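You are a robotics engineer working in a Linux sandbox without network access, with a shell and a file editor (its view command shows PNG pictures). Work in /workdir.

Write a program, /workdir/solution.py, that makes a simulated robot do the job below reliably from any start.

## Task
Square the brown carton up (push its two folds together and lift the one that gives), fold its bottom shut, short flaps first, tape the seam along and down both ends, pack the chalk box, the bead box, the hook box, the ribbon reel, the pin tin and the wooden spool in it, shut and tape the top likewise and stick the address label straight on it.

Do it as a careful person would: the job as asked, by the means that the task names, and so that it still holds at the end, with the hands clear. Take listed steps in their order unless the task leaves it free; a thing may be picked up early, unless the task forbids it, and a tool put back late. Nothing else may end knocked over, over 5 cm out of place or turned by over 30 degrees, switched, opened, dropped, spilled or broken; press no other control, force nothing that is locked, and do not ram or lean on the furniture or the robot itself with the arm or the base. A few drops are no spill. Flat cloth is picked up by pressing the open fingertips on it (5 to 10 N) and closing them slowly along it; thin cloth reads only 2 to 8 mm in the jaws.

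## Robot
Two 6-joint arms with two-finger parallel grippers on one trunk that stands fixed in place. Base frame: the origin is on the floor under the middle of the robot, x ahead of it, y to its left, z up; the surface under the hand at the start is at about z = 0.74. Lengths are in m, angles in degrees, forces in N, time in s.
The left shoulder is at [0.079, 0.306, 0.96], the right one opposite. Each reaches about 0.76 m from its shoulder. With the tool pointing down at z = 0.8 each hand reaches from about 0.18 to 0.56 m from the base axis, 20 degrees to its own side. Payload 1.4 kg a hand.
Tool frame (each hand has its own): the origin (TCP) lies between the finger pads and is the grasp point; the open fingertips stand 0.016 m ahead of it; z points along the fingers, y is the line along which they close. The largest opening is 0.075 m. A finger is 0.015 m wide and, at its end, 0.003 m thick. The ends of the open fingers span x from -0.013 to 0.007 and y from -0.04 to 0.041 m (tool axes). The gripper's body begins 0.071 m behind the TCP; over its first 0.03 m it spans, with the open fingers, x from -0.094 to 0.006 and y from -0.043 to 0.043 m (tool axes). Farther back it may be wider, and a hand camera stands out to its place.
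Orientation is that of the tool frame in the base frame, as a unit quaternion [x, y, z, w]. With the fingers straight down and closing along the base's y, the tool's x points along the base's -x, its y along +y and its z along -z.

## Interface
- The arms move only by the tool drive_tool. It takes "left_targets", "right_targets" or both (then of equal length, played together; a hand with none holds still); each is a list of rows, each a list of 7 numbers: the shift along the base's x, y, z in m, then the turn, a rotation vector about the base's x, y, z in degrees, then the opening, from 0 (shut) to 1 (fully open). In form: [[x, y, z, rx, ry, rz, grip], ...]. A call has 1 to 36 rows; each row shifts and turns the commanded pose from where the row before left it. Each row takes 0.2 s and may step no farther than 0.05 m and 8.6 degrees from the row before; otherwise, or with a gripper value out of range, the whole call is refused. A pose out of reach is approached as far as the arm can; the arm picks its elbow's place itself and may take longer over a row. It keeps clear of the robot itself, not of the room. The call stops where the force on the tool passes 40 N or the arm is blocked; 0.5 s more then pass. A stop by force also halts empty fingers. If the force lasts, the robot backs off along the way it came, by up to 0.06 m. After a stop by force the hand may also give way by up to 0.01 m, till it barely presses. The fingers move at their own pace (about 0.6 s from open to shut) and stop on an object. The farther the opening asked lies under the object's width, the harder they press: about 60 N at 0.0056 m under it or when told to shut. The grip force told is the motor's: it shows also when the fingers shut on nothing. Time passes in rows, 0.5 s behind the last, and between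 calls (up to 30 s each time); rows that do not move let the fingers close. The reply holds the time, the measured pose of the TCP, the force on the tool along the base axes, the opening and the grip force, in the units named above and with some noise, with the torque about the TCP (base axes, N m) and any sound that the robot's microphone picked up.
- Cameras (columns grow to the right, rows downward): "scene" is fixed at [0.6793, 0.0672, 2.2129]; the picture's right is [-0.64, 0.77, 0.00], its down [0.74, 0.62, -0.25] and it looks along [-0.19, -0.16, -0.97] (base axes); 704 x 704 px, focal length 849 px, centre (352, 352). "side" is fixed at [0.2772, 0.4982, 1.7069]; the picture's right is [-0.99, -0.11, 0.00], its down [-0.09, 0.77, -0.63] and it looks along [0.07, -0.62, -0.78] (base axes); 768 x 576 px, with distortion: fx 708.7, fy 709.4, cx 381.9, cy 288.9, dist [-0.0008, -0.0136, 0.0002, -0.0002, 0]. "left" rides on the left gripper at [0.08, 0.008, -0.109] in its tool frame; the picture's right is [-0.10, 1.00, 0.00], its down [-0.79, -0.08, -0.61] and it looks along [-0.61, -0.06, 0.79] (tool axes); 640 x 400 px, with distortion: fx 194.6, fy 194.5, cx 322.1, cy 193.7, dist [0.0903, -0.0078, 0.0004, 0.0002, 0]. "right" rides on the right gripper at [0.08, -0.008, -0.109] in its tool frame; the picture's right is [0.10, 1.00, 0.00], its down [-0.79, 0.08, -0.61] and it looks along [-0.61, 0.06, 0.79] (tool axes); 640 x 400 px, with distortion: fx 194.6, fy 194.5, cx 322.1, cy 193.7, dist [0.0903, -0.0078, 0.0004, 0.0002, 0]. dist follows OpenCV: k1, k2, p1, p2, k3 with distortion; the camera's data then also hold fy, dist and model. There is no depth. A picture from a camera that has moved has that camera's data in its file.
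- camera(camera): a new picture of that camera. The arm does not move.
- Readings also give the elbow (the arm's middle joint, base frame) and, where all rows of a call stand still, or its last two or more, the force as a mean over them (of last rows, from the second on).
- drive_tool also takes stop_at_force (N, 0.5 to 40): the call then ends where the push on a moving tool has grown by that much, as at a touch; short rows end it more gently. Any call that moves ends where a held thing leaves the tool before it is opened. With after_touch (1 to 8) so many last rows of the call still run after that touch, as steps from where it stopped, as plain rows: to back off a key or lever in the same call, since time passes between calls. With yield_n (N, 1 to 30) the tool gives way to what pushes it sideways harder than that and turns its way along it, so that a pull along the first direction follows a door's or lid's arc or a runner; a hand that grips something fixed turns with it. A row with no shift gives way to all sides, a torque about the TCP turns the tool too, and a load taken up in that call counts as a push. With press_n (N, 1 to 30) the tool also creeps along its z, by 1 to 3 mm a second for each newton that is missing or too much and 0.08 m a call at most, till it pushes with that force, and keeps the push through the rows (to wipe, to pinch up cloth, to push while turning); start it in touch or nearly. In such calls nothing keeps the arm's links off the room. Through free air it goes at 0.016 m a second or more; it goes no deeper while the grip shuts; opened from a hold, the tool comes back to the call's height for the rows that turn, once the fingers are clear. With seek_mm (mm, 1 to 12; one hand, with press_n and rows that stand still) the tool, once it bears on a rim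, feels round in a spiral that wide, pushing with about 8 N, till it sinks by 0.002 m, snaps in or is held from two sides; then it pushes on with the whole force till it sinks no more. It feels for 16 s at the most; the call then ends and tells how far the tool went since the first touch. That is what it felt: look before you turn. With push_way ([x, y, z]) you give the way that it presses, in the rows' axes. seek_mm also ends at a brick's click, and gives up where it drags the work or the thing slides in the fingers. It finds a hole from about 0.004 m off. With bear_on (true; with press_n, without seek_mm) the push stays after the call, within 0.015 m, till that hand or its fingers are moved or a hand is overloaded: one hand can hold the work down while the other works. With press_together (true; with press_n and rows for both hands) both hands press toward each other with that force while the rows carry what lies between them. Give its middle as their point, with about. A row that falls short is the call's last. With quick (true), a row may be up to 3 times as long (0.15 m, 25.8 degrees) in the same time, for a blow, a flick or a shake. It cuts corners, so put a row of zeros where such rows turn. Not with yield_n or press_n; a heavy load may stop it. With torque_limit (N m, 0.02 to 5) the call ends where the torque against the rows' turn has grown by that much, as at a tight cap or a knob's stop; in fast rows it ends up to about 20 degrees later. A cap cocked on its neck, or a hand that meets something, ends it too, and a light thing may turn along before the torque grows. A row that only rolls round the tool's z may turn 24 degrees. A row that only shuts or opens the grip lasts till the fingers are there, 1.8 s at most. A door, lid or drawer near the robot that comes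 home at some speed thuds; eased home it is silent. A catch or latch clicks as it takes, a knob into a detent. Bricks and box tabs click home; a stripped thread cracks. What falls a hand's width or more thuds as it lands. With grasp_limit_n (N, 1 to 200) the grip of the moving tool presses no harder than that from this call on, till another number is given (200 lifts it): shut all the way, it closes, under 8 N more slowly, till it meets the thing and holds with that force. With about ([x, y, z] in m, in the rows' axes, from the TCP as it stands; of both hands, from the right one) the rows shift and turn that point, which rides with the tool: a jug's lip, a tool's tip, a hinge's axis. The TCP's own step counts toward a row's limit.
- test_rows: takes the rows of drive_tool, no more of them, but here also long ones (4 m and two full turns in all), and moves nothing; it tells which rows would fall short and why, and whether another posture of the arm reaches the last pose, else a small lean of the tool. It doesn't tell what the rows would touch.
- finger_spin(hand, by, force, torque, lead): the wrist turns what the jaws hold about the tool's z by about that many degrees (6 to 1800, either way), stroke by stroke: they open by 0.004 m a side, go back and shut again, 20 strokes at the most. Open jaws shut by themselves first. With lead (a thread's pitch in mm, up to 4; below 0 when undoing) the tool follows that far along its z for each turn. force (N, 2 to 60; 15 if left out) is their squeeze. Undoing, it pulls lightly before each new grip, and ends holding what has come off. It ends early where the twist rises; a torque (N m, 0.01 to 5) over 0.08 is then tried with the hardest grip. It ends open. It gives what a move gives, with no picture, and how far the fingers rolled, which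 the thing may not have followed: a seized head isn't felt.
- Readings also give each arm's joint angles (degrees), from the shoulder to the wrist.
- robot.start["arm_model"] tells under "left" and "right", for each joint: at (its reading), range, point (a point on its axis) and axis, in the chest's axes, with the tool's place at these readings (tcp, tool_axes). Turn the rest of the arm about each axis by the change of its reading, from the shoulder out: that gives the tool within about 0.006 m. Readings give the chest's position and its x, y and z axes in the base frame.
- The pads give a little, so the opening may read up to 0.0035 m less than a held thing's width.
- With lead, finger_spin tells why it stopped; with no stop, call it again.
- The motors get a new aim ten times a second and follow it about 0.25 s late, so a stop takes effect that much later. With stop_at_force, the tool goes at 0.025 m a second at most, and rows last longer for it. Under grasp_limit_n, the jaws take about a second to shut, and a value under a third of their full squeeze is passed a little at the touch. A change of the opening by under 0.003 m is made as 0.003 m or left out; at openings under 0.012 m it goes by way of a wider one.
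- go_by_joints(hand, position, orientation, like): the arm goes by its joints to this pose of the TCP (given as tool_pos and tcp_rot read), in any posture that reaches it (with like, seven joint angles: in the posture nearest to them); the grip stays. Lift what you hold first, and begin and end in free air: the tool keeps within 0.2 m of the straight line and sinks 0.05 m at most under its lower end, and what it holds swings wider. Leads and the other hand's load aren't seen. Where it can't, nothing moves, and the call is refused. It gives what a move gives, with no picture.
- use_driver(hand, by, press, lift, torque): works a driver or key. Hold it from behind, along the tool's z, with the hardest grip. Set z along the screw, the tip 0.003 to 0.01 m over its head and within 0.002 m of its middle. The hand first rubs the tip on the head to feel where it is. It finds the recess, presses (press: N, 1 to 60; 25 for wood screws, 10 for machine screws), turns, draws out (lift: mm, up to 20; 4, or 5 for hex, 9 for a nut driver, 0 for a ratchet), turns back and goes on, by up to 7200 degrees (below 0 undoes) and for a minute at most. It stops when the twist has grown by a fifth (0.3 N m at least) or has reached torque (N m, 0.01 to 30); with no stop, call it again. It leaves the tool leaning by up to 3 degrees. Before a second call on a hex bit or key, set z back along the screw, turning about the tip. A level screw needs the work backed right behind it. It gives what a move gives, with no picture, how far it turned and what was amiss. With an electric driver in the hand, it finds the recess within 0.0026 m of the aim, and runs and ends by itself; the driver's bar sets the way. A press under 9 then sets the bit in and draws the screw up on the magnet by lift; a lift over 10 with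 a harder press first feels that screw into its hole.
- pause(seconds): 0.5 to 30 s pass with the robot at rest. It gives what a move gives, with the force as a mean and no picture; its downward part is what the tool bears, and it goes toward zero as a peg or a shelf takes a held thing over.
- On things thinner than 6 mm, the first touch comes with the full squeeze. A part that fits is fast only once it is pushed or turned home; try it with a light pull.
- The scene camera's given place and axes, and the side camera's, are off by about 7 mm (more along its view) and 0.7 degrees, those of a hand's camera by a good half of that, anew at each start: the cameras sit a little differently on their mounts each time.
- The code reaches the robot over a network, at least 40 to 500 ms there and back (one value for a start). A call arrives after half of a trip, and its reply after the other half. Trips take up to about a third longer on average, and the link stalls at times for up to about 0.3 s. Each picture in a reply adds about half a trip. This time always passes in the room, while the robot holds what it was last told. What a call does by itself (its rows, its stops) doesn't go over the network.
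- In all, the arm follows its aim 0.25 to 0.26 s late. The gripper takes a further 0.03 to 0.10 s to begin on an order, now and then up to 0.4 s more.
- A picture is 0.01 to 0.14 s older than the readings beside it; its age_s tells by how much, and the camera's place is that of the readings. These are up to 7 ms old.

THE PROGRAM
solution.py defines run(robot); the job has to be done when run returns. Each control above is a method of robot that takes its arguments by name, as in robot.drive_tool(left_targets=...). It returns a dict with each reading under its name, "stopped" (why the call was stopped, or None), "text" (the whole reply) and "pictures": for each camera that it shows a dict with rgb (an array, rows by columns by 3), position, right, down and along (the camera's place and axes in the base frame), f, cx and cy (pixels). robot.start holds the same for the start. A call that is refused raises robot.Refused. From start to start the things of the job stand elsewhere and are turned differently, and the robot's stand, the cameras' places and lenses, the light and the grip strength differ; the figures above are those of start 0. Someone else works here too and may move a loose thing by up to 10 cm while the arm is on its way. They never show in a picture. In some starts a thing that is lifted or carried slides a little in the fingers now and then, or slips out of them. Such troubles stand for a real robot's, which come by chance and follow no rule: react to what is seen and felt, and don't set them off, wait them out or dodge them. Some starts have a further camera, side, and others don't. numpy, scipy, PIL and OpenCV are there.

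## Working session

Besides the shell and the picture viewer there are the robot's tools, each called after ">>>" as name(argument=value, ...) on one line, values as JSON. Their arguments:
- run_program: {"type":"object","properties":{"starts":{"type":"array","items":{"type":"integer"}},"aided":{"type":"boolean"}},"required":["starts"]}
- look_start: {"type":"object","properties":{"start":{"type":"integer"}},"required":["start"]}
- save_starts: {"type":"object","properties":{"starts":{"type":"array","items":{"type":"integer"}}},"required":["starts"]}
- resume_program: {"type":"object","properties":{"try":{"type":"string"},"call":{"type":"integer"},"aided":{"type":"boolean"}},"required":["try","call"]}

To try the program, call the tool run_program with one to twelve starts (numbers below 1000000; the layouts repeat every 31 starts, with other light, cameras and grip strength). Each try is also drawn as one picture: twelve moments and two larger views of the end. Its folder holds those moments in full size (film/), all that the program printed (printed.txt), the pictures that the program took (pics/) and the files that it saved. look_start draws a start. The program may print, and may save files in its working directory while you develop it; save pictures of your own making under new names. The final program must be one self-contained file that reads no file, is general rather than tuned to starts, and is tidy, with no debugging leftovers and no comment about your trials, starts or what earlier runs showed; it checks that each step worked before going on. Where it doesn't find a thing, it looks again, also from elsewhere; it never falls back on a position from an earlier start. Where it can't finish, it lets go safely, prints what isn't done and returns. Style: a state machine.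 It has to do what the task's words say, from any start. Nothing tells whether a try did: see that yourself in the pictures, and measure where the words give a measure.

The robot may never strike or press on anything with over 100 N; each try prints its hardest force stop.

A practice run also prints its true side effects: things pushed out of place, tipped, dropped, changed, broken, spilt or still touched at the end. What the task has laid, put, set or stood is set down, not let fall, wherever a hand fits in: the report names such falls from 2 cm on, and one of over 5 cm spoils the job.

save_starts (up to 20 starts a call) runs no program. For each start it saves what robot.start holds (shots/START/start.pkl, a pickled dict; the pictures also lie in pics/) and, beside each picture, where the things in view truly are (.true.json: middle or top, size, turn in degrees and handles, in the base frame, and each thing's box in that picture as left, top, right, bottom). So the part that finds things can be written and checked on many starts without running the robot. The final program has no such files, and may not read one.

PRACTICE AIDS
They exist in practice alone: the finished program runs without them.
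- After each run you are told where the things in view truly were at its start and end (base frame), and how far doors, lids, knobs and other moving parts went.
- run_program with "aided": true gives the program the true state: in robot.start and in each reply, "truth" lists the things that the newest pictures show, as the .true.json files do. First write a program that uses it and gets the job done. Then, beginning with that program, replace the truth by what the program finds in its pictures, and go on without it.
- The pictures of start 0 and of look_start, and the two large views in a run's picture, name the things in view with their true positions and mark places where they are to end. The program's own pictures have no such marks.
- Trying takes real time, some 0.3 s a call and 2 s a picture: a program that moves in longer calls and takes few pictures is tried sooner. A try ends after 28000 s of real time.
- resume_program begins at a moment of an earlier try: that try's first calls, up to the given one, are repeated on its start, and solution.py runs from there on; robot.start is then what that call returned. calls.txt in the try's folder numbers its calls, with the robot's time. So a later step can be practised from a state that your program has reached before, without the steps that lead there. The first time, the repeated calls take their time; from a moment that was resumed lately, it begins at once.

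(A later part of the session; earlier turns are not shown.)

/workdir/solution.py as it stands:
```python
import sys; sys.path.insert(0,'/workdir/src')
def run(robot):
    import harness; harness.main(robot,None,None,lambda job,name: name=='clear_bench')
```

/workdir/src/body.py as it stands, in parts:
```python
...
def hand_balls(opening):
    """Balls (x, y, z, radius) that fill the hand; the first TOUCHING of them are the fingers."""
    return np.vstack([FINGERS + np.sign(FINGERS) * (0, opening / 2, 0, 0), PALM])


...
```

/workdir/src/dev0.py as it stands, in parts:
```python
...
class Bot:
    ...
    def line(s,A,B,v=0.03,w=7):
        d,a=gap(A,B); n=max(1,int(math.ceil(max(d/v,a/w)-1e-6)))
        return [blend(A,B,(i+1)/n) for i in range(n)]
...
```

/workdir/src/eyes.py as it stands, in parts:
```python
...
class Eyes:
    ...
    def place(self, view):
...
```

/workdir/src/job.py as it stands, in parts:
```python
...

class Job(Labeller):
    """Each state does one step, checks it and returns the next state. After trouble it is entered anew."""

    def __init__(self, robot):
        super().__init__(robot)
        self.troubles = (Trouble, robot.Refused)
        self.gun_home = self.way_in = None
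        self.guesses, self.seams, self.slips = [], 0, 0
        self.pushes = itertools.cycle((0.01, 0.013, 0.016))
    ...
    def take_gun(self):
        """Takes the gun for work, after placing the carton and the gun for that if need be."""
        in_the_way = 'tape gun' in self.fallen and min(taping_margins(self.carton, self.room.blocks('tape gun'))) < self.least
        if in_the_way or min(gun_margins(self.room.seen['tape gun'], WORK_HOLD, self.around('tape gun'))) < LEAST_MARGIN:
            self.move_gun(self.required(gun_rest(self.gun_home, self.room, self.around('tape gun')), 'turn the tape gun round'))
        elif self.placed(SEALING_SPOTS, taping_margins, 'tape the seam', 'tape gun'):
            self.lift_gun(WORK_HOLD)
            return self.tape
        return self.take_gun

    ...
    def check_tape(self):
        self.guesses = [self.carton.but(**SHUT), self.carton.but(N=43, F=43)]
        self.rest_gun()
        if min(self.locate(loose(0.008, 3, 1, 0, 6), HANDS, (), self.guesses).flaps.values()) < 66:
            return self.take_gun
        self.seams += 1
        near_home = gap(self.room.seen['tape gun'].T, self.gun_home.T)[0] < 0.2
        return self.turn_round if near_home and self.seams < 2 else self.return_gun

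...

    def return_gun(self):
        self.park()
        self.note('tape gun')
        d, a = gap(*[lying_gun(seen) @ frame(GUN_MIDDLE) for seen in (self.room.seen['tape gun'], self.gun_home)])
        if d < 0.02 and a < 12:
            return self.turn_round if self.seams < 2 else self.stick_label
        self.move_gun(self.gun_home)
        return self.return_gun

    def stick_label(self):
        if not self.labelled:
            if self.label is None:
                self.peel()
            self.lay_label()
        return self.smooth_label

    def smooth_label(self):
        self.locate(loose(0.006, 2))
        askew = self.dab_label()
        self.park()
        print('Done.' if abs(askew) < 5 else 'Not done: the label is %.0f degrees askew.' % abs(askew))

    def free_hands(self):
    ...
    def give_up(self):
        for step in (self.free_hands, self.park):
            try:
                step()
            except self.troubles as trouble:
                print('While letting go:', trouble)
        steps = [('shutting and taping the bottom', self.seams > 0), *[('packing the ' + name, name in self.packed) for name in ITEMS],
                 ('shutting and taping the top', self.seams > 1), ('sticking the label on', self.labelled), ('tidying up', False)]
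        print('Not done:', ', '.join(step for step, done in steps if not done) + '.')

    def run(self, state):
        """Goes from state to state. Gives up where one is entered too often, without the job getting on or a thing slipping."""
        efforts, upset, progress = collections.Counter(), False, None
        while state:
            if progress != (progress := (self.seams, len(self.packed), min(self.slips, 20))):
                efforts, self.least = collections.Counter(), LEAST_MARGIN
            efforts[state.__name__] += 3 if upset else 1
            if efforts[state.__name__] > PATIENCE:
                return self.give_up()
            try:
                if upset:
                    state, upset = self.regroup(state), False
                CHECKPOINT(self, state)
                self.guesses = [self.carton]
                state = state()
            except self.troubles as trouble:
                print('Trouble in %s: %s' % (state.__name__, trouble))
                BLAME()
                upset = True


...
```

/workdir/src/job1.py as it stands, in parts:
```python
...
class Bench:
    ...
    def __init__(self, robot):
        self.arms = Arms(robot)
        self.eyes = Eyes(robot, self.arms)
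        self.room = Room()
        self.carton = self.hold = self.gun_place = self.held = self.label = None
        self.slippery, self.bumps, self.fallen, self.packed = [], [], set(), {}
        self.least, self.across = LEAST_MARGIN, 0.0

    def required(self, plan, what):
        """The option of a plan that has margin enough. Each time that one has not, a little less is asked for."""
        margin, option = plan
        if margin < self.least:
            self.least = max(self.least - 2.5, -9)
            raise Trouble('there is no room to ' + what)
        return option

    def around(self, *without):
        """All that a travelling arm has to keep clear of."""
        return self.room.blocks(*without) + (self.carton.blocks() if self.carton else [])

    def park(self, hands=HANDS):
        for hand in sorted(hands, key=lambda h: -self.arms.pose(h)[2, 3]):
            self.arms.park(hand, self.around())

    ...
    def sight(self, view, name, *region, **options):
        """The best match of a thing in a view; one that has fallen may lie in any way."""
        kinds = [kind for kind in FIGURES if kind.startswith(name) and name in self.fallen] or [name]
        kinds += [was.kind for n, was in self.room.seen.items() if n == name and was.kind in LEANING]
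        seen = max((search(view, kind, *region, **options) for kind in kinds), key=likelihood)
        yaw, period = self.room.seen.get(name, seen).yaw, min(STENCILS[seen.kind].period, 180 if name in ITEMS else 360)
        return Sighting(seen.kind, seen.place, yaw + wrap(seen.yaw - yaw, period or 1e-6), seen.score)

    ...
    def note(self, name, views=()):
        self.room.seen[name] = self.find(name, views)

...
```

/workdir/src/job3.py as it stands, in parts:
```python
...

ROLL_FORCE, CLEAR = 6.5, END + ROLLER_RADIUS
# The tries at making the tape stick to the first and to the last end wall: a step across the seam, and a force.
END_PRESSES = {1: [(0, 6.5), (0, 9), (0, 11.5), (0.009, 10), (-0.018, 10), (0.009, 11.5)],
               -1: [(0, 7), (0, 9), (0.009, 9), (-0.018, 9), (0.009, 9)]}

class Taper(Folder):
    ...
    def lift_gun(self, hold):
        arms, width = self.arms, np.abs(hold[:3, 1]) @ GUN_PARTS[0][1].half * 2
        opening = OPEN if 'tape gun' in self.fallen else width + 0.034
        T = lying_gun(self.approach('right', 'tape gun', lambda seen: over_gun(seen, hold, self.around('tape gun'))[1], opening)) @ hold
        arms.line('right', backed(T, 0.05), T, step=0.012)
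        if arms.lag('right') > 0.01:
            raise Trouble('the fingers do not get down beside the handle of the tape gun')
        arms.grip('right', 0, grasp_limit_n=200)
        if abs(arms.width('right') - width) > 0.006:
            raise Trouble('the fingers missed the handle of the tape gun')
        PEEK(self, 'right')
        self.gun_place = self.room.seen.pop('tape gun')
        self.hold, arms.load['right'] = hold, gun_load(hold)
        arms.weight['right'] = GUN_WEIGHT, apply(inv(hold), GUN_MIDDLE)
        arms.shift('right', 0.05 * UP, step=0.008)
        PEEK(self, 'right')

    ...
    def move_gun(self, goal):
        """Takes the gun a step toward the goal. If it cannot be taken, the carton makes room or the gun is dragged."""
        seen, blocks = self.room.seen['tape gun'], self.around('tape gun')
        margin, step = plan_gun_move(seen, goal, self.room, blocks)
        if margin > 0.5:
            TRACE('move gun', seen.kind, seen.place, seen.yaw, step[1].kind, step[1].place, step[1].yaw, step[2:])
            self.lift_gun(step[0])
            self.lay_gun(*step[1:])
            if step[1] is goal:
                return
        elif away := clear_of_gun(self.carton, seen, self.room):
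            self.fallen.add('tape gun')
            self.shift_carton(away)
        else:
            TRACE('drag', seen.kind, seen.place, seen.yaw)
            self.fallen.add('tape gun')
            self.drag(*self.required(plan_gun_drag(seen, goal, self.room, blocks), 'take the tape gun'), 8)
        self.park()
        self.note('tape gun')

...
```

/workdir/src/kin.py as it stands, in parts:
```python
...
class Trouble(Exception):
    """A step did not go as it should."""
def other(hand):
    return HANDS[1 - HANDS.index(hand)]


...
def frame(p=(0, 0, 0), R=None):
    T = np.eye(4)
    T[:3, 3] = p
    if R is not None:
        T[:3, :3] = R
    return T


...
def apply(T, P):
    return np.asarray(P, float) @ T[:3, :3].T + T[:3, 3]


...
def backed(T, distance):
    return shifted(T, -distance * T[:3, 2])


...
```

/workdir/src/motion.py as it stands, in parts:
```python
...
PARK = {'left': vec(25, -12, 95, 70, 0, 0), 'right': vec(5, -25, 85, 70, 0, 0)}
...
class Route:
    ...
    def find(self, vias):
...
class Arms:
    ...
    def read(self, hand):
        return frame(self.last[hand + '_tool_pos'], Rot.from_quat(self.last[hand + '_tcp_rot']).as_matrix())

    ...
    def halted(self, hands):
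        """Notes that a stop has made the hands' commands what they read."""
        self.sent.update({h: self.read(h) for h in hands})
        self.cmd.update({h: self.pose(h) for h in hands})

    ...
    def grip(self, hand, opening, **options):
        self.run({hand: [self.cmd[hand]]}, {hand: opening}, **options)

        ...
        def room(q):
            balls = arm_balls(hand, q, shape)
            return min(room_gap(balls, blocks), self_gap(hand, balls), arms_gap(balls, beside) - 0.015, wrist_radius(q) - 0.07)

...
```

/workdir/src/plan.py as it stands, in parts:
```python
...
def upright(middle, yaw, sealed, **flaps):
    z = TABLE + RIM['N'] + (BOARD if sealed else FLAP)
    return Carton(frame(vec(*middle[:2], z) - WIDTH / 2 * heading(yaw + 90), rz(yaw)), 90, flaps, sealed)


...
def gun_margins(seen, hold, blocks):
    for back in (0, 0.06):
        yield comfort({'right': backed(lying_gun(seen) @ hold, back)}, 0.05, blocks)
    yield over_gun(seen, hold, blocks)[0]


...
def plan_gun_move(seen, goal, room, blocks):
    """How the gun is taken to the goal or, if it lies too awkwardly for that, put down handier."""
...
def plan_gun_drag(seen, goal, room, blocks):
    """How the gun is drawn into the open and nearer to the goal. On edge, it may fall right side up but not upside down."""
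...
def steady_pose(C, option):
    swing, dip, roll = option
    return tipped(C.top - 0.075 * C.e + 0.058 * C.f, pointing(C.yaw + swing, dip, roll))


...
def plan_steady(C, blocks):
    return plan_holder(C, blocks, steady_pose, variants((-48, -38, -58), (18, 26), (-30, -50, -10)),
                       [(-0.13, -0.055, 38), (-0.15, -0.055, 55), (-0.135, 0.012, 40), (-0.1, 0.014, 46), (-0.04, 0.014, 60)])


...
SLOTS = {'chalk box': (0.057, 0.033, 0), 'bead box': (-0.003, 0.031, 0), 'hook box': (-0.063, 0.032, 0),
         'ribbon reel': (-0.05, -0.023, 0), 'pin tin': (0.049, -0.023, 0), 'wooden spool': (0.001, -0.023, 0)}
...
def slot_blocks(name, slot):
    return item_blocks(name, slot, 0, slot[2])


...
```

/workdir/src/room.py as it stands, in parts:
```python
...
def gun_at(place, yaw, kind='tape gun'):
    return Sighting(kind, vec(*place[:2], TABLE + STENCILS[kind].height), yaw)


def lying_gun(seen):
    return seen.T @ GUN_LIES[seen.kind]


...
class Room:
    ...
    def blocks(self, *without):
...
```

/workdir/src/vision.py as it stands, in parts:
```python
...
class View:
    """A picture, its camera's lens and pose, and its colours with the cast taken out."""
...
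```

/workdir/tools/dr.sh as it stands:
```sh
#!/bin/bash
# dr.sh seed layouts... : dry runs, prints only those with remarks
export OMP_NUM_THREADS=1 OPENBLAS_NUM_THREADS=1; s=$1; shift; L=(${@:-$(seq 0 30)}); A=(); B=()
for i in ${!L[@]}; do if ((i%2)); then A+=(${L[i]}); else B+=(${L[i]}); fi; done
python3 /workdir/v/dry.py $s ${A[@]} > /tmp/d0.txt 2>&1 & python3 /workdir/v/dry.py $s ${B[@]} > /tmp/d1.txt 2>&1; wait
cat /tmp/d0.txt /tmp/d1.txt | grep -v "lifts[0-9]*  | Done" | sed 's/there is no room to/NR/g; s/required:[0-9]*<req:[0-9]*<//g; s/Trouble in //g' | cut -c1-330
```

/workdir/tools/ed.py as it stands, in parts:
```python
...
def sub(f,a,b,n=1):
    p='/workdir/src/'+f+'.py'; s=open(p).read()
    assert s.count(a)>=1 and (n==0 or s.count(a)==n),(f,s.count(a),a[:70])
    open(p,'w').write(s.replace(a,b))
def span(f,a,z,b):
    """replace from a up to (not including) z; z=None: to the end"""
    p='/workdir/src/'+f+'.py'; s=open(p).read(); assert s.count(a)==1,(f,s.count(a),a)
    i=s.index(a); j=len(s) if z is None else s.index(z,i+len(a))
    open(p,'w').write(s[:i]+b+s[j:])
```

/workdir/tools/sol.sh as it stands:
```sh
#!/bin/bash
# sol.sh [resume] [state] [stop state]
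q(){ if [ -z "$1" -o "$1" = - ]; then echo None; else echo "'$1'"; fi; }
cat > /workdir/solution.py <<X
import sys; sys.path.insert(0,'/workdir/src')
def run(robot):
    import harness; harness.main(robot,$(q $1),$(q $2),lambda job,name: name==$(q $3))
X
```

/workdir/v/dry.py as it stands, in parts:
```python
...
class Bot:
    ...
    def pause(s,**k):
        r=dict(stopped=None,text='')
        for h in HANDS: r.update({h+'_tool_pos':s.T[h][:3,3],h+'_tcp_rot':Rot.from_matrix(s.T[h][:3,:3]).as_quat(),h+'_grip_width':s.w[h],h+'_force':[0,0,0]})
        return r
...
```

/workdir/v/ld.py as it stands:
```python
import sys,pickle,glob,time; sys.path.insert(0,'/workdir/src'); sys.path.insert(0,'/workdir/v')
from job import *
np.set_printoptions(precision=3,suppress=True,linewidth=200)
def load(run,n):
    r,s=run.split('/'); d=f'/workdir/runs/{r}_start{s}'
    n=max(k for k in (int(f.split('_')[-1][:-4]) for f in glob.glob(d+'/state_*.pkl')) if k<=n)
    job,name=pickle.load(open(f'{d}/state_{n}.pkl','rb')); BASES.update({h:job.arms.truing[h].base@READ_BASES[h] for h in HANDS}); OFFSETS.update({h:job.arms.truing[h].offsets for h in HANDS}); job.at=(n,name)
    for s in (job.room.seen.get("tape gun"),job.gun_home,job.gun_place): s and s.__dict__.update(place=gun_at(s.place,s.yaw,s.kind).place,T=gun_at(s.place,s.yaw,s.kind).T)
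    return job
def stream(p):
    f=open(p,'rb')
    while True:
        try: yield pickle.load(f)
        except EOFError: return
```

```bash
cd /workdir; cat > v/c170.py <<'E'
from ld import *
import json; from PIL import Image
def view(j,p,cam,w):
    c=json.load(open(p.replace('.png','.json'))); c['rgb']=np.array(Image.open(p).convert('RGB')); c.setdefault('f',c.get('fx')); v=View(c)
    v.reads={h:j.arms.read(h) for h in HANDS}; v.camera=cam; v.shapes={h:hand_balls(w)[:-4] for h in HANDS}; v.given=v.T
    if cam in HANDS: v.reads[cam]=v.T@inv(j.eyes.mount[cam]); v.reads[other(cam)]=fk(other(cam),PARK[other(cam)])
    return j.eyes.place(v)
j=load('124/170',99)
for n in ITEMS: del j.room.seen[n]; j.packed[n]=slot_blocks(n,SLOTS[n])
j.carton=upright((0.442,-0.208),-60,True,**SHUT); j.seams=2; j.fallen.add('tape gun'); j.guesses=[j.carton]
j.room.seen['tape gun']=gun_at((0.55,-0.55),0)
b='/workdir/runs/123_start170/pics/'
s=j.find('tape gun',[view(j,b+'871_scene.png','scene',0)]); j.room.seen['tape gun']=s; print(s.kind,s.place,s.yaw,s.score)
m,step=plan_gun_move(s,j.gun_home,j.room,j.around('tape gun')); print(m,step[0],step[1].kind,step[1].place,step[2:])
T=lying_gun(s)@step[0]; print(T,[apply(T,TIP+(0,y,0))-TABLE*UP for y in (-.0375,.0375)], ik('right',T))
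s2=j.sight(view(j,b+'873_right.png','right',.075),'tape gun',s.place,.03,s.yaw,30); print(s2.kind,s2.place,s2.yaw,s2.score)
print(plan_gun_drag(s,j.gun_home,j.room,j.around('tape gun')))
j.fumbles=0
pickle.dump((j,'return_gun'),open('/workdir/runs/124_start170/state_813.pkl','wb'))
E
cd v; python3 c170.py; sed -n 110,160p ../src/motion.py
```

```text
leaning gun 135 8 [ 0.582 -0.682  0.767] 81.0 0.8064459562301636
6.434239674045907 [[-0.996  0.     0.087  0.015]
 [ 0.    -1.     0.     0.   ]
 [ 0.087  0.     0.996  0.   ]
 [ 0.     0.     0.     1.   ]] tape gun on its roll [ 0.455 -0.615  0.771] (0.025, 15)
[[-0.092 -0.683  0.725  0.584]
 [-0.976  0.208  0.072 -0.667]
 [-0.2   -0.7   -0.685  0.769]
 [ 0.     0.     0.     1.   ]] [array([ 0.622, -0.674,  0.044]), array([ 0.57 , -0.658, -0.008])] [ -39.496   67.608   63.474   13.116   30.428 -109.157]
leaning gun 135 8 [ 0.587 -0.689  0.767] 82.42601727326388 0.6048324704170227
(7.908445597753982, ('right', array([[ 0.631,  0.636,  0.445,  0.569],
       [ 0.776, -0.517, -0.362, -0.715],
       [-0.   ,  0.574, -0.819,  0.79 ],
       [ 0.   ,  0.   ,  0.   ,  1.   ]]), array([-0.077,  0.021, -0.   ])))

    def pose(self, hand, pushes=()):
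        T = self.truing[hand].true(self.read(hand))
        return loaded(hand, T, [*pushes, *self.bearing(hand, T)], -GIVE_UNREAD)

    def aim(self, hand, T):
        return self.truing[hand].read(loaded(hand, T, self.bearing(hand, T)))

    def tip(self, hand, pushes=()):
        return apply(self.pose(hand, pushes), TIP)

    def width(self, hand):
        return self.last[hand + '_grip_width']

    def force(self, hand):
        return np.array(self.last[hand + '_force'], float)

    def joints(self, hand):
        return reach(hand, self.pose(hand))

    def shape(self, hand):
        return np.vstack([hand_balls(max(self.opening[hand], self.width(hand))), self.load[hand]])

    def balls(self, hand):
        return arm_balls(hand, self.joints(hand), self.shape(hand))

    def halted(self, hands):
        """Notes that a stop has made the hands' commands what they read."""
        self.sent.update({h: self.read(h) for h in hands})
        self.cmd.update({h: self.pose(h) for h in hands})

    def play(self, paths, openings=None, **options):
        """Runs through the poses of one or both hands. Returns why it stopped early, or None."""
        self.opening.update(openings or {})
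        aims = [{h: self.sent[h] for h in paths}]
        for i in range(max(len(p) for p in paths.values())):
            was, goal = aims[-1], {h: self.aim(h, p[min(i, len(p) - 1)]) for h, p in paths.items()}
            n = int(np.max([vec(*gap(was[h], goal[h])) / (0.049, 8.5) for h in paths])) + 1
            aims += [{h: blend(was[h], goal[h], (k + 1) / n) for h in paths} for k in range(n)]
        for i in range(0, len(aims) - 1, 36):
            part = aims[i:i + 37]
            rows = {h + '_targets': [[*map(float, (b[h] - a[h])[:3, 3]), *map(float, rotvec(b[h][:3, :3] @ a[h][:3, :3].T)),
                                      float(np.clip(self.opening[h] / OPEN, 0, 1))] for a, b in zip(part, part[1:])]
                    for h in paths}
            self.last = self.robot.drive_tool(**rows, **options)
            lines = self.last['text'].split('\n')
            self.sounds += [s.strip() for line in lines if line.startswith('heard:') for s in line[6:].split(',')]
            stop = self.last['stopped'] or next((line for line in lines if 'out of reach' in line), None)
            if stop:
                self.halted([h for h in HANDS if h in paths or h + ' hand' in stop])
                return stop/workdir/v/c170.py:19: DeprecationWarning: Pickle, copy, and deepcopy support will be removed from itertools in Python 3.14.
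  pickle.dump((j,'return_gun'),open('/workdir/runs/124_start170/state_813.pkl','wb'))
```

```bash
cd /workdir; python3 - <<'E'
import sys; sys.path.insert(0,'tools')
from ed import *
sub('job3','''        opening = OPEN if 'tape gun' in self.fallen else width + 0.034
''','''        opening = OPEN if 'tape gun' in self.fallen else width + 0.034
        self.fumbles += 1
''',1)
sub('job3','''        arms.line('right', backed(T, 0.05), T, step=0.012)
''','''        sunk = max(TABLE + 0.005 - apply(T, TIP)[2] + abs(T[2, 1]) * opening / 2, 0)
        arms.line('right', backed(T, 0.05), backed(T, min(1.4 * sunk, 0.025)), step=0.012)
        if sunk:
            # The lower finger of a hand that is rolled over gets past the table only with the jaws half shut.
            arms.grip('right', width + 0.02)
            arms.line('right', T, step=0.004, opening=width + 0.012)
''',1)
sub('job3','''        self.gun_place = self.room.seen.pop('tape gun')
''','''        self.gun_place, self.fumbles = self.room.seen.pop('tape gun'), 0
''',1)
sub('job3','''        margin, step = plan_gun_move(seen, goal, self.room, blocks)
        if margin > 0.5:''','''        margin, step = plan_gun_move(seen, goal, self.room, blocks)
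        if self.fumbles >= FUMBLES:
            margin, self.fumbles = 0, 1
        if margin > 0.5:''',1)
sub('job3','''ROLL_FORCE, CLEAR = 6.5, END + ROLLER_RADIUS
''','''ROLL_FORCE, CLEAR = 6.5, END + ROLLER_RADIUS
# After so many failed takes in a row, the gun counts as one that cannot be taken where it lies.
FUMBLES = 3
''',1)
sub('job1',"self.least, self.across = LEAST_MARGIN, 0.0","self.least, self.across, self.fumbles = LEAST_MARGIN, 0.0, 0",1)
sub('job','''        if in_the_way or min(gun_margins(self.room.seen['tape gun'], WORK_HOLD, self.around('tape gun'))) < LEAST_MARGIN:
''','''        awkward = min(gun_margins(self.room.seen['tape gun'], WORK_HOLD, self.around('tape gun'))) < LEAST_MARGIN
        if in_the_way or awkward or self.fumbles >= FUMBLES:
''',1)
span('job','''    def return_gun(self):''','''    def stick_label(self):''','''    def gun_is_back(self, distance, angle):
        d, a = gap(*[lying_gun(seen) @ frame(GUN_MIDDLE) for seen in (self.room.seen['tape gun'], self.gun_home)])
        return d < distance and a < angle

    def return_gun(self):
        self.park()
        self.note('tape gun')
        if self.gun_is_back(0.02, 12):
            return self.leave_gun
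        self.move_gun(self.gun_home)
        return self.return_gun

    def leave_gun(self):
        return self.turn_round if self.seams < 2 else self.stick_label

''')
sub('job','''        print('Done.' if abs(askew) < 5 else 'Not done: the label is %.0f degrees askew.' % abs(askew))
''','''        report(('sticking the label on straight', abs(askew) < 5), ('putting the tape gun back', self.gun_is_back(0.05, 30)))
''',1)
sub('job','''        steps = [('shutting and taping the bottom', self.seams > 0), *[('packing the ' + name, name in self.packed) for name in ITEMS],
                 ('shutting and taping the top', self.seams > 1), ('sticking the label on', self.labelled), ('tidying up', False)]
        print('Not done:', ', '.join(step for step, done in steps if not done) + '.')
''','''        report(('shutting and taping the bottom', self.seams > 0), *[('packing the ' + name, name in self.packed) for name in ITEMS],
               ('shutting and taping the top', self.seams > 1), ('sticking the label on', self.labelled), ('tidying up', False))
''',1)
sub('job','''class Job(Labeller):''','''def report(*steps):
    undone = [step for step, done in steps if not done]
    print('Not done: %s.' % ', '.join(undone) if undone else 'Done.')


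class Job(Labeller):''',1)
sub('job','''                return self.give_up()
''','''                if state != self.return_gun:
                    return self.give_up()
                state, self.least = self.leave_gun, LEAST_MARGIN
''',1)
E
grep -n "def stick_label" -B3 -A3 src/job.py; cat tools/ed.py | head -20; tools/sol.sh 124_start170/813 return_gun; python3 - <<'E'
p='/workdir/solution.py'; s=open(p).read()
s=s.replace("    import harness;","""    import job, motion
    r=job.Job.return_gun
    def return_gun(s):
        if not hasattr(s,'woke'):
            s.woke=1; s.arms.last=s.arms.robot.pause(seconds=0.5); s.arms.halted(('left','right')); s.arms.opening.update(left=0,right=0)
        return r(s)
    job.Job.return_gun=return_gun
    import harness;""")
open(p,'w').write(s)
E
```

```text
246-    def leave_gun(self):
247-        return self.turn_round if self.seams < 2 else self.stick_label
248-
249:    def stick_label(self):
250-        if not self.labelled:
251-            if self.label is None:
252-                self.peel()
"""usage: from ed import sub"""
def sub(f,a,b,n=1):
    p='/workdir/src/'+f+'.py'; s=open(p).read()
    assert s.count(a)>=1 and (n==0 or s.count(a)==n),(f,s.count(a),a[:70])
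    open(p,'w').write(s.replace(a,b))
def span(f,a,z,b):
    """replace from a up to (not including) z; z=None: to the end"""
    p='/workdir/src/'+f+'.py'; s=open(p).read(); assert s.count(a)==1,(f,s.count(a),a)
    i=s.index(a); j=len(s) if z is None else s.index(z,i+len(a))
    open(p,'w').write(s[:i]+b+s[j:])
```

>>> resume_program(try="123_start170", call=813, aided=true)

```text
start 170: the program ran to its end; ended at 2141 s after 178 calls; force stops 0; side effects: none; picture: runs/125_start170/film.png
truly, at the start (base frame, m): brown carton middle [0.347, -0.28, 0.742], turned -114.0 degrees; chalk box middle [0.515, 0.084, 0.752], turned 167.0 degrees; brown carton inside top [0.307, -0.261, 0.818], turned -114.0 degrees; bead box middle [0.266, 0.042, 0.757], turned 14.0 degrees; hook box middle [0.515, -0.117, 0.75], turned 87.0 degrees; ribbon reel middle [0.288, -0.081, 0.754], turned -36.0 degrees; pin tin middle [0.372, -0.089, 0.753], turned -13.0 degrees; wooden spool middle [0.427, 0.048, 0.76], turned 162.0 degrees; address label middle [0.594, -0.018, 0.815], turned -96.0 degrees; cone holder middle [0.312, 0.358, 0.757], turned -96.0 degrees; cone holder middle [0.306, 0.298, 0.757], turned -96.0 degrees; brown carton left bottom flap middle [0.284, -0.213, 0.748], turned to 0.0 degrees (shut 90.0, open 0.0); brown carton front bottom flap middle [0.266, -0.243, 0.742], turned to 0.0 degrees (shut 90.0, open 0.0); felt pad middle [0.319, 0.434, 0.744], turned -96.0 degrees; brown carton left wall middle [0.362, -0.248, 0.748], turned to 2.0 degrees (shut 90.0, open 0.0); thread guide bar middle [0.403, 0.389, 0.746], turned -96.0 degrees
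truly, at the end (base frame, m): brown carton middle [0.508, -0.168, 0.792], turned -59.0 degrees; chalk box middle [0.508, -0.241, 0.759], turned 113.0 degrees; brown carton inside top [0.442, -0.207, 0.748], turned -59.0 degrees; bead box middle [0.482, -0.19, 0.76], turned 119.0 degrees; hook box middle [0.442, -0.134, 0.757], turned -58.0 degrees; ribbon reel middle [0.397, -0.173, 0.761], turned 160.0 degrees; pin tin middle [0.451, -0.262, 0.76], turned -85.0 degrees; wooden spool middle [0.426, -0.225, 0.764], turned -14.0 degrees; address label middle [0.412, -0.228, 0.845], turned -151.0 degrees; cone holder middle [0.312, 0.358, 0.757], turned -96.0 degrees; felt pad middle [0.319, 0.434, 0.744], turned -96.0 degrees; cone holder middle [0.306, 0.298, 0.757], turned -96.0 degrees; thread guide bar middle [0.403, 0.389, 0.746], turned -96.0 degrees; felt pad middle [0.327, 0.516, 0.744], turned -96.0 degrees; cone holder middle [0.3, 0.239, 0.757], turned -96.0 degrees; brown carton back top flap middle [0.41, -0.229, 0.843], turned to 90.3 degrees (shut 90.0, open 0.0)
truly, parts that move: brown carton left bottom flap turns from 90 (shut) to 0 (open) degrees: 0 at the start, -1.4 to 163.8 on the way, 89.7 at the end; brown carton front bottom flap turns from 90 (shut) to 0 (open) degrees: 0 at the start, -3.6 to 90.3 on the way, 90 at the end; brown carton left wall turns from 90 (shut) to 0 (open) degrees: 2 at the start, 2 to 89.4 on the way, 88.9 at the end; brown carton back top flap turns from 90 (shut) to 0 (open) degrees: 0 at the start, -0.6 to 90.4 on the way, 90.3 at the end; brown carton front top flap turns from 90 (shut) to 0 (open) degrees: 0 at the start, -3.5 to 90.3 on the way, 90.2 at the end; brown carton back wall turns from 90 (shut)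 to 0 (open) degrees: 178 at the start, 90.6 to 178 on the way, 91.1 at the end; brown carton left top flap turns from 90 (shut) to 0 (open) degrees: 0 at the start, -0.8 to 146.6 on the way, 90 at the end; brown carton back bottom flap turns from 90 (shut) to 0 (open) degrees: 0 at the start, -11.5 to 90.3 on the way, 90 at the end
@863 return_gun: stopped in row 7 (right hand): the held thing left the tool; the commanded pose is now the me
@988 Done.
END call 991 t2140 cpu466 mem189 [0.508,
```

```bash
cd /workdir; grep -v "^  see@\|fit@\|dab" runs/125_start170/trace.txt | cut -c1-220 | head -40; grep "see@.*tape gun " runs/125_start170/trace.txt | tail -5; tail -2 runs/125_start170/trace.txt | cut -c1-400; sed -n 84,165p src/job3.py
```

```text
== return_gun call 813 t0 cpu2
    move gun leaning gun 135 8 [ 0.582  -0.682   0.7668] 81.0 tape gun on its roll [ 0.455  -0.615   0.7708] -165 (0.025, 15)
  peek@827 [ 0 -1  2] y-60.0 t90 
  peek@829 [ 0 -1  2] y-60.0 t90 gun err(uvw) [-4 -1  6] y80.0 t136 | est y83 t135
  peek@833 [ 0 -1  2] y-60.0 t90 gun err(uvw) [-2  2  8] y-154.0 t106 | est y-160 t104
== return_gun call 841 t1645 cpu190
    drag tape gun on its roll [ 0.46   -0.629   0.7708] -162.0441
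  peek@848 [ 0 -1  2] y-60.0 t90 sk89 
== return_gun call 853 t1792 cpu324
    move gun tape gun [ 0.43  -0.564  0.769] -173.5629 tape gun [ 0.266 -0.68   0.769] 4.8038 ()
  peek@862 [ 0 -1  2] y-60.0 t90 sk89 rT90 
Trouble in return_gun: stopped in row 7 (right hand): the held thing left the tool; the commanded pose is now the measured one
   at call 863 run:168<line:174<shift:186<lift_gun:37<move_gun:62<return_gun:243<return_gun:8
== return_gun call 876 t1910 cpu417
    move gun tape gun [ 0.4325 -0.5228  0.769 ] -165.2402 tape gun [ 0.266 -0.68   0.769] 4.8038 ()
  peek@886 [2 3 2] y-60.0 t90 sk89 bB90 bT90 rT90 
  peek@888 [2 3 2] y-60.0 t90 sk89 bB90 bT90 rT90 gun err(uvw) [0 3 0] y-166.0 t0 | est y-165 t1
  peek@892 [2 3 2] y-60.0 t90 gun err(uvw) [-1  0  1] y5.0 t1 | est y5 t1
== return_gun call 895 t1996 cpu462
== leave_gun call 899 t2008 cpu464
== stick_label call 899 t2008 cpu464
  peek@908 [2 3 2] y-60.0 t90 sk89 fT90 lT90 
    peel [-0.7 -0.5 -0.6] 0.0003 []
    peel [-0.3  0.6 -1.8] 0.0003 []
    peel [ 0.4  0.9 -0.8] 0.0003 []
    peel [ 0.3  0.1 -1.5] 0.0003 []
    hanging scene 0.9254507 [-0.0016  0.0081] -1.0
    feel right 0.8569 0.001 [ 0.2 -0.2  1.2]
    feel right 0.8546 0.0007 [-0.3  0.8  0. ]
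    feel right 0.8523 0.0003 [-0.1 -1.2 -0.1]
    feel right 0.8504 0.0004 [-0.7 -0.2  0.9]
    feel right 0.8499 0.0019 [-1.2 -0.3  6.3]
    feel right 0.8494 0.0035 [-3.  -1.6 10.7]
    table right 0.0011 0.0009
  peek@930 [ 1 -1  2] y-59.0 t90 sk89 bT90 fT90 lT90 rT90 
== smooth_label call 933 t2062 cpu465
    stuck scene 0.8889 [ 0.0014 -0.0059  0.    ] -1.3521
    feel right 0.8565 -0.0 [-0.3 -0.2  0.4]
    feel right 0.8542 -0.0003 [-0.8  0.5  1.3]
    feel right 0.852 -0.0005 [-0.6 -0.7  1.9]
  see@883 tape gun on its roll right 0.37 None None
  see@883 tape gun on its roller right 0.35 None None
  see@883 tape gun upside down right 0.36 None None
  see@897 tape gun scene 0.07 [-126   43] 57
  see@899 tape gun right 0.97 [3 0] 0
Done.
END call 991 t2140 cpu466 mem189 [0.508, -0.168, 0.792] y-59.0 t90 bT90
            path.append(loaded('right', G @ self.hold, pushes))
        heard = len(self.arms.sounds)  # dev
        self.arms.line('right', *path, step=step)
        G = self.arms.pose('right', pushes) @ inv(self.hold)
        TRACE('roll', vec(*spots[-1]), (apply(G, ROLLER) - C.top) @ C.T[:3, :3], round(math.degrees(math.atan2(-G[2, 0], G[:3, 0] @ C.e))), self.arms.sounds[heard:])
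        return (apply(G, ROLLER) - C.top) @ C.T[:3, :3]

    def strips(self):
        """For each strip of tape since this was last asked, how often it was heard coming off the roll."""
        heard, self.arms.sounds = ''.join(self.arms.sounds), []
        return [part.count('rip') for part in heard.split('snap')]

    def hold_down(self, T, point, force):
        """Lowers the left hand to T and presses down there with a point of it. Returns how far above that stays."""
        pushes = [(-force * UP, apply(T, point))]
        self.arms.line('left', T, loaded('left', T, pushes), step=0.007)
        TRACE('hold', apply(self.arms.pose('left', pushes), point) - apply(T, point), self.arms.force('left'))
        return (apply(self.arms.pose('left', pushes), point) - apply(T, point))[2]

    def roll_on_end(self, side, slope, heights):
        """Rolls over an end wall through some heights, once the tape is heard to stick. Returns the strips."""
        for step, force in END_PRESSES[side]:
            self.across += step
            self.roll((side * CLEAR, heights[0], slope, -side * force, 0))
            if 'rip' in self.arms.sounds:
                break
        for up in heights[1:]:
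            reached = self.roll((side * CLEAR, up, slope, -side * force, -side))[2]
            caught_on_edge = reached > max(up + 0.005, -0.014)
            far_enough = reached < (-0.044 if self.arms.sounds.count('rip') > 2 else -0.056)
            if side < 0 and caught_on_edge:
                self.roll((side * (CLEAR + 0.002), up, slope, 0, 0), (side * CLEAR, up, slope, -side * force, 0))
            elif side < 0 and far_enough:
                break
        return self.strips()

    def tape_seam(self):
        arms, C, blocks = self.arms, self.carton, self.room.blocks()
        paddle = self.required(plan_paddle(C, blocks), 'hold the flaps down')
        self.across = 0.005
        self.go('right', working_gun(C, 0.155, -0.055, 88) @ self.hold, step=0.025)
        arms.travel('left', shifted(paddle_pose(C, paddle), 0.085 * UP), self.around(), 0)
        C = self.unmoved(loose(0.004, 1.5, 1, 3, 4))
        above = self.hold_down(paddle_pose(C, paddle), PALM_SIDE, 22)
        self.carton = C.but(L=90, R=90, N=88, F=88)
        C = self.locate(loose(0.006, 2, 1, 0, 4), (), ['left'])
        if above > 0.004 or min(C.flaps.values()) < 66:
            raise Trouble('the long flaps do not go down')
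        self.strips()
        self.roll((CLEAR, -0.046, 88, 0, 0))
        first = self.roll_on_end(1, 88, (-0.046, -0.036, -0.024, -0.008))
        self.roll((CLEAR, -0.004, 88, -1, -1))
        self.across -= 0.0025
        for up in (0.02, 0.027):
            if self.roll((CLEAR, up - 0.004, 88, 0, -1), (0.112, up + 0.004, 88, 0, 0), (0.098, up, 88, 0, 0))[0] < 0.103:
                break
        raised = self.roll((0.096, 0.014, 88, 0, ROLL_FORCE))[2] - 0.0125
        self.hold = shifted(self.hold, (-0.7 * np.clip(raised, -0.006, 0.012), 0, 0))
        self.roll((0.05, 0.014, 88, -1, ROLL_FORCE))
        begun = self.strips()
        PEEK(self, 'left')
        steady = steady_pose(C, self.required(plan_steady(C, blocks), 'hold the carton'))
        arms.line('left', paddle_pose(C, paddle), shifted(paddle_pose(C, paddle), 0.04 * UP), step=0.01)
        if first[-1] < 2 or len(begun) > 1 or not begun[0]:
            raise Trouble('the tape has not taken hold')
        arms.travel('left', shifted(steady, 0.035 * UP), self.around())
        self.hold_down(shifted(steady, 0.004 * UP), TIP, 16)
        for along, slope in ((0, 78), (-0.04, 60), (-0.075, 52), (-0.104, 46)):
            self.roll((along, 0.014, slope, -1, ROLL_FORCE))
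        top = self.strips()
        PEEK(self)
        reached = self.roll((-0.106, 0.014, 45, -1, 0), (-CLEAR - 0.002, 0.014, 40, -1, 0), (-CLEAR - 0.002, -0.002, 38, 0, 1))[2]
        up = -0.002 + np.clip(-0.0195 - reached, -0.016, 0.004)
        self.roll((-CLEAR - 0.002, up, 38, 0, 1))
        last = self.roll_on_end(-1, 38, np.linspace(up - 0.001, -0.054, 6))
        PEEK(self, 'left')
        self.roll((-CLEAR, -0.048, 38, 1, 1), (-CLEAR, -0.054, 42, 1, 1))
        for slope in range(46, 75, 4):
            if len(last) == 1 and 'snap' not in arms.sounds:
                self.roll((-CLEAR, -0.054, slope, 2, 1))
        self.roll((-0.15, -0.05, 60, 0, 0), (-0.16, 0.05, 65, 0, 0), step=0.012)
        self.roll((-0.02, 0.08, 70, 0, 0), step=0.02)
```

```bash
cd /workdir; grep -n "def plan_steady" -B6 -A16 src/plan.py; python3 - <<'E'
import sys; sys.path.insert(0,'v')
from ld import *
j=load('124/170',813); j.room.seen['tape gun']=j.gun_home
b=j.room.blocks('tape gun')
for dx in (-.01,0,.01):
  print([round(plan_steady(upright((0.442+dx,-0.208+dy),y,True,**SHUT),b)[0],1) for dy in (-.01,0,.01) for y in (-57,-60,-63)])
E
```

```text
489-
490-
491-def plan_paddle(C, blocks):
492-    return plan_holder(C, blocks, paddle_pose, variants((0, -8, 8), (10, 14)), [(0.16, -0.06, 88), (0.06, 0.014, 88)])
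493-
494-
495:def plan_steady(C, blocks):
496-    return plan_holder(C, blocks, steady_pose, variants((-48, -38, -58), (18, 26), (-30, -50, -10)),
497-                       [(-0.13, -0.055, 38), (-0.15, -0.055, 55), (-0.135, 0.012, 40), (-0.1, 0.014, 46), (-0.04, 0.014, 60)])
498-
499-
500-# ---------------------------------------------------------------- poses for packing
501-
502-FLOOR = TABLE + 0.008
503-
504-# A slot is a place along and across the carton, from its middle, and a height over its floor.
505-SLOTS = {'chalk box': (0.057, 0.033, 0), 'bead box': (-0.003, 0.031, 0), 'hook box': (-0.063, 0.032, 0),
506-         'ribbon reel': (-0.05, -0.023, 0), 'pin tin': (0.049, -0.023, 0), 'wooden spool': (0.001, -0.023, 0)}
507-TIPPING = 77
508-
509-
510-def column(slot):
511-    """Whether a slot is in the left end of the carton (-1), its middle (0) or its right end (1)."""
[np.float64(-12.7), np.float64(-6.5), np.float64(-7.7), np.float64(-12.7), np.float64(-6.5), np.float64(-8.7), np.float64(-12.7), np.float64(-6.5), np.float64(-9.6)]
[np.float64(-3.1), np.float64(2.7), np.float64(-12.4), np.float64(-3.1), np.float64(1.3), np.float64(-13.5), np.float64(-3.1), np.float64(-0.0), np.float64(-14.5)]
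[np.float64(6.7), np.float64(-1.8), np.float64(-17.1), np.float64(6.7), np.float64(-3.5), np.float64(-18.4), np.float64(6.7), np.float64(-4.6), np.float64(-19.5)]
```

```bash
cd /workdir; python3 - <<'E'
import sys; sys.path.insert(0,'tools')
from ed import *
l="        steady = steady_pose(C, self.required(plan_steady(C, blocks), 'hold the carton'))\n"
sub('job3',l,'',1)
sub('job3',"            raise Trouble('the long flaps do not go down')\n","            raise Trouble('the long flaps do not go down')\n"+l,1)
E
python3 tools/build.py /workdir/solution.py; cp solution.py bak/solution126.py; time STRESS=gi tools/dr.sh 7 0 3 5 8 10 12 15 17 20 23 26 29
```

```text
/workdir/solution.py 3429 lines; longest 161
3 t1564 cpu20 lifts18 nowatch*2; FALL*2; MOVE*2 | Done.
8 t1612 cpu23 lifts14 DROP upside down(0.74 -0.46 -138); drag*2; MOVE; shift take_gun | Done.
12 t1452 cpu25 lifts12 DROP(0.64 -0.52 -163); MOVE*2 | Done.
17 t1731 cpu22 lifts20 DROP upside down(0.39 -0.50 35); DROP(0.56 -0.54 75); drag; shift take_gun; MOVE; FALL*5 | Done.
23 t1521 cpu23 lifts19 FALL*3; MOVE*5 | Done.
29 t1480 cpu16 lifts15 MOVE*4; DROP(0.52 -0.55 -149) | Done.
0 t1365 cpu17 lifts12 FALL; MOVE*2 | Done.
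5 t1574 cpu23 lifts16 MOVE*2; FALL; DROP(0.53 -0.63 73); drag; DROP(0.46 -0.45 -89) | Done.
10 t1530 cpu18 lifts14 FALL; MOVE; DROP upside down(0.41 -0.60 24); shift take_gun | Done.
15 t1337 cpu19 lifts9 DROP(0.26 -0.56 45) | Done.
20 t1455 cpu21 lifts10 DROP(0.39 -0.57 -28); DROP(0.58 -0.62 -162); drag | Done.
26 t1472 cpu24 lifts12 DROP(0.65 -0.33 -115); drag*2; FALL | Done.
real	2m10.936s
user	4m10.542s
sys	0m0.130s
```

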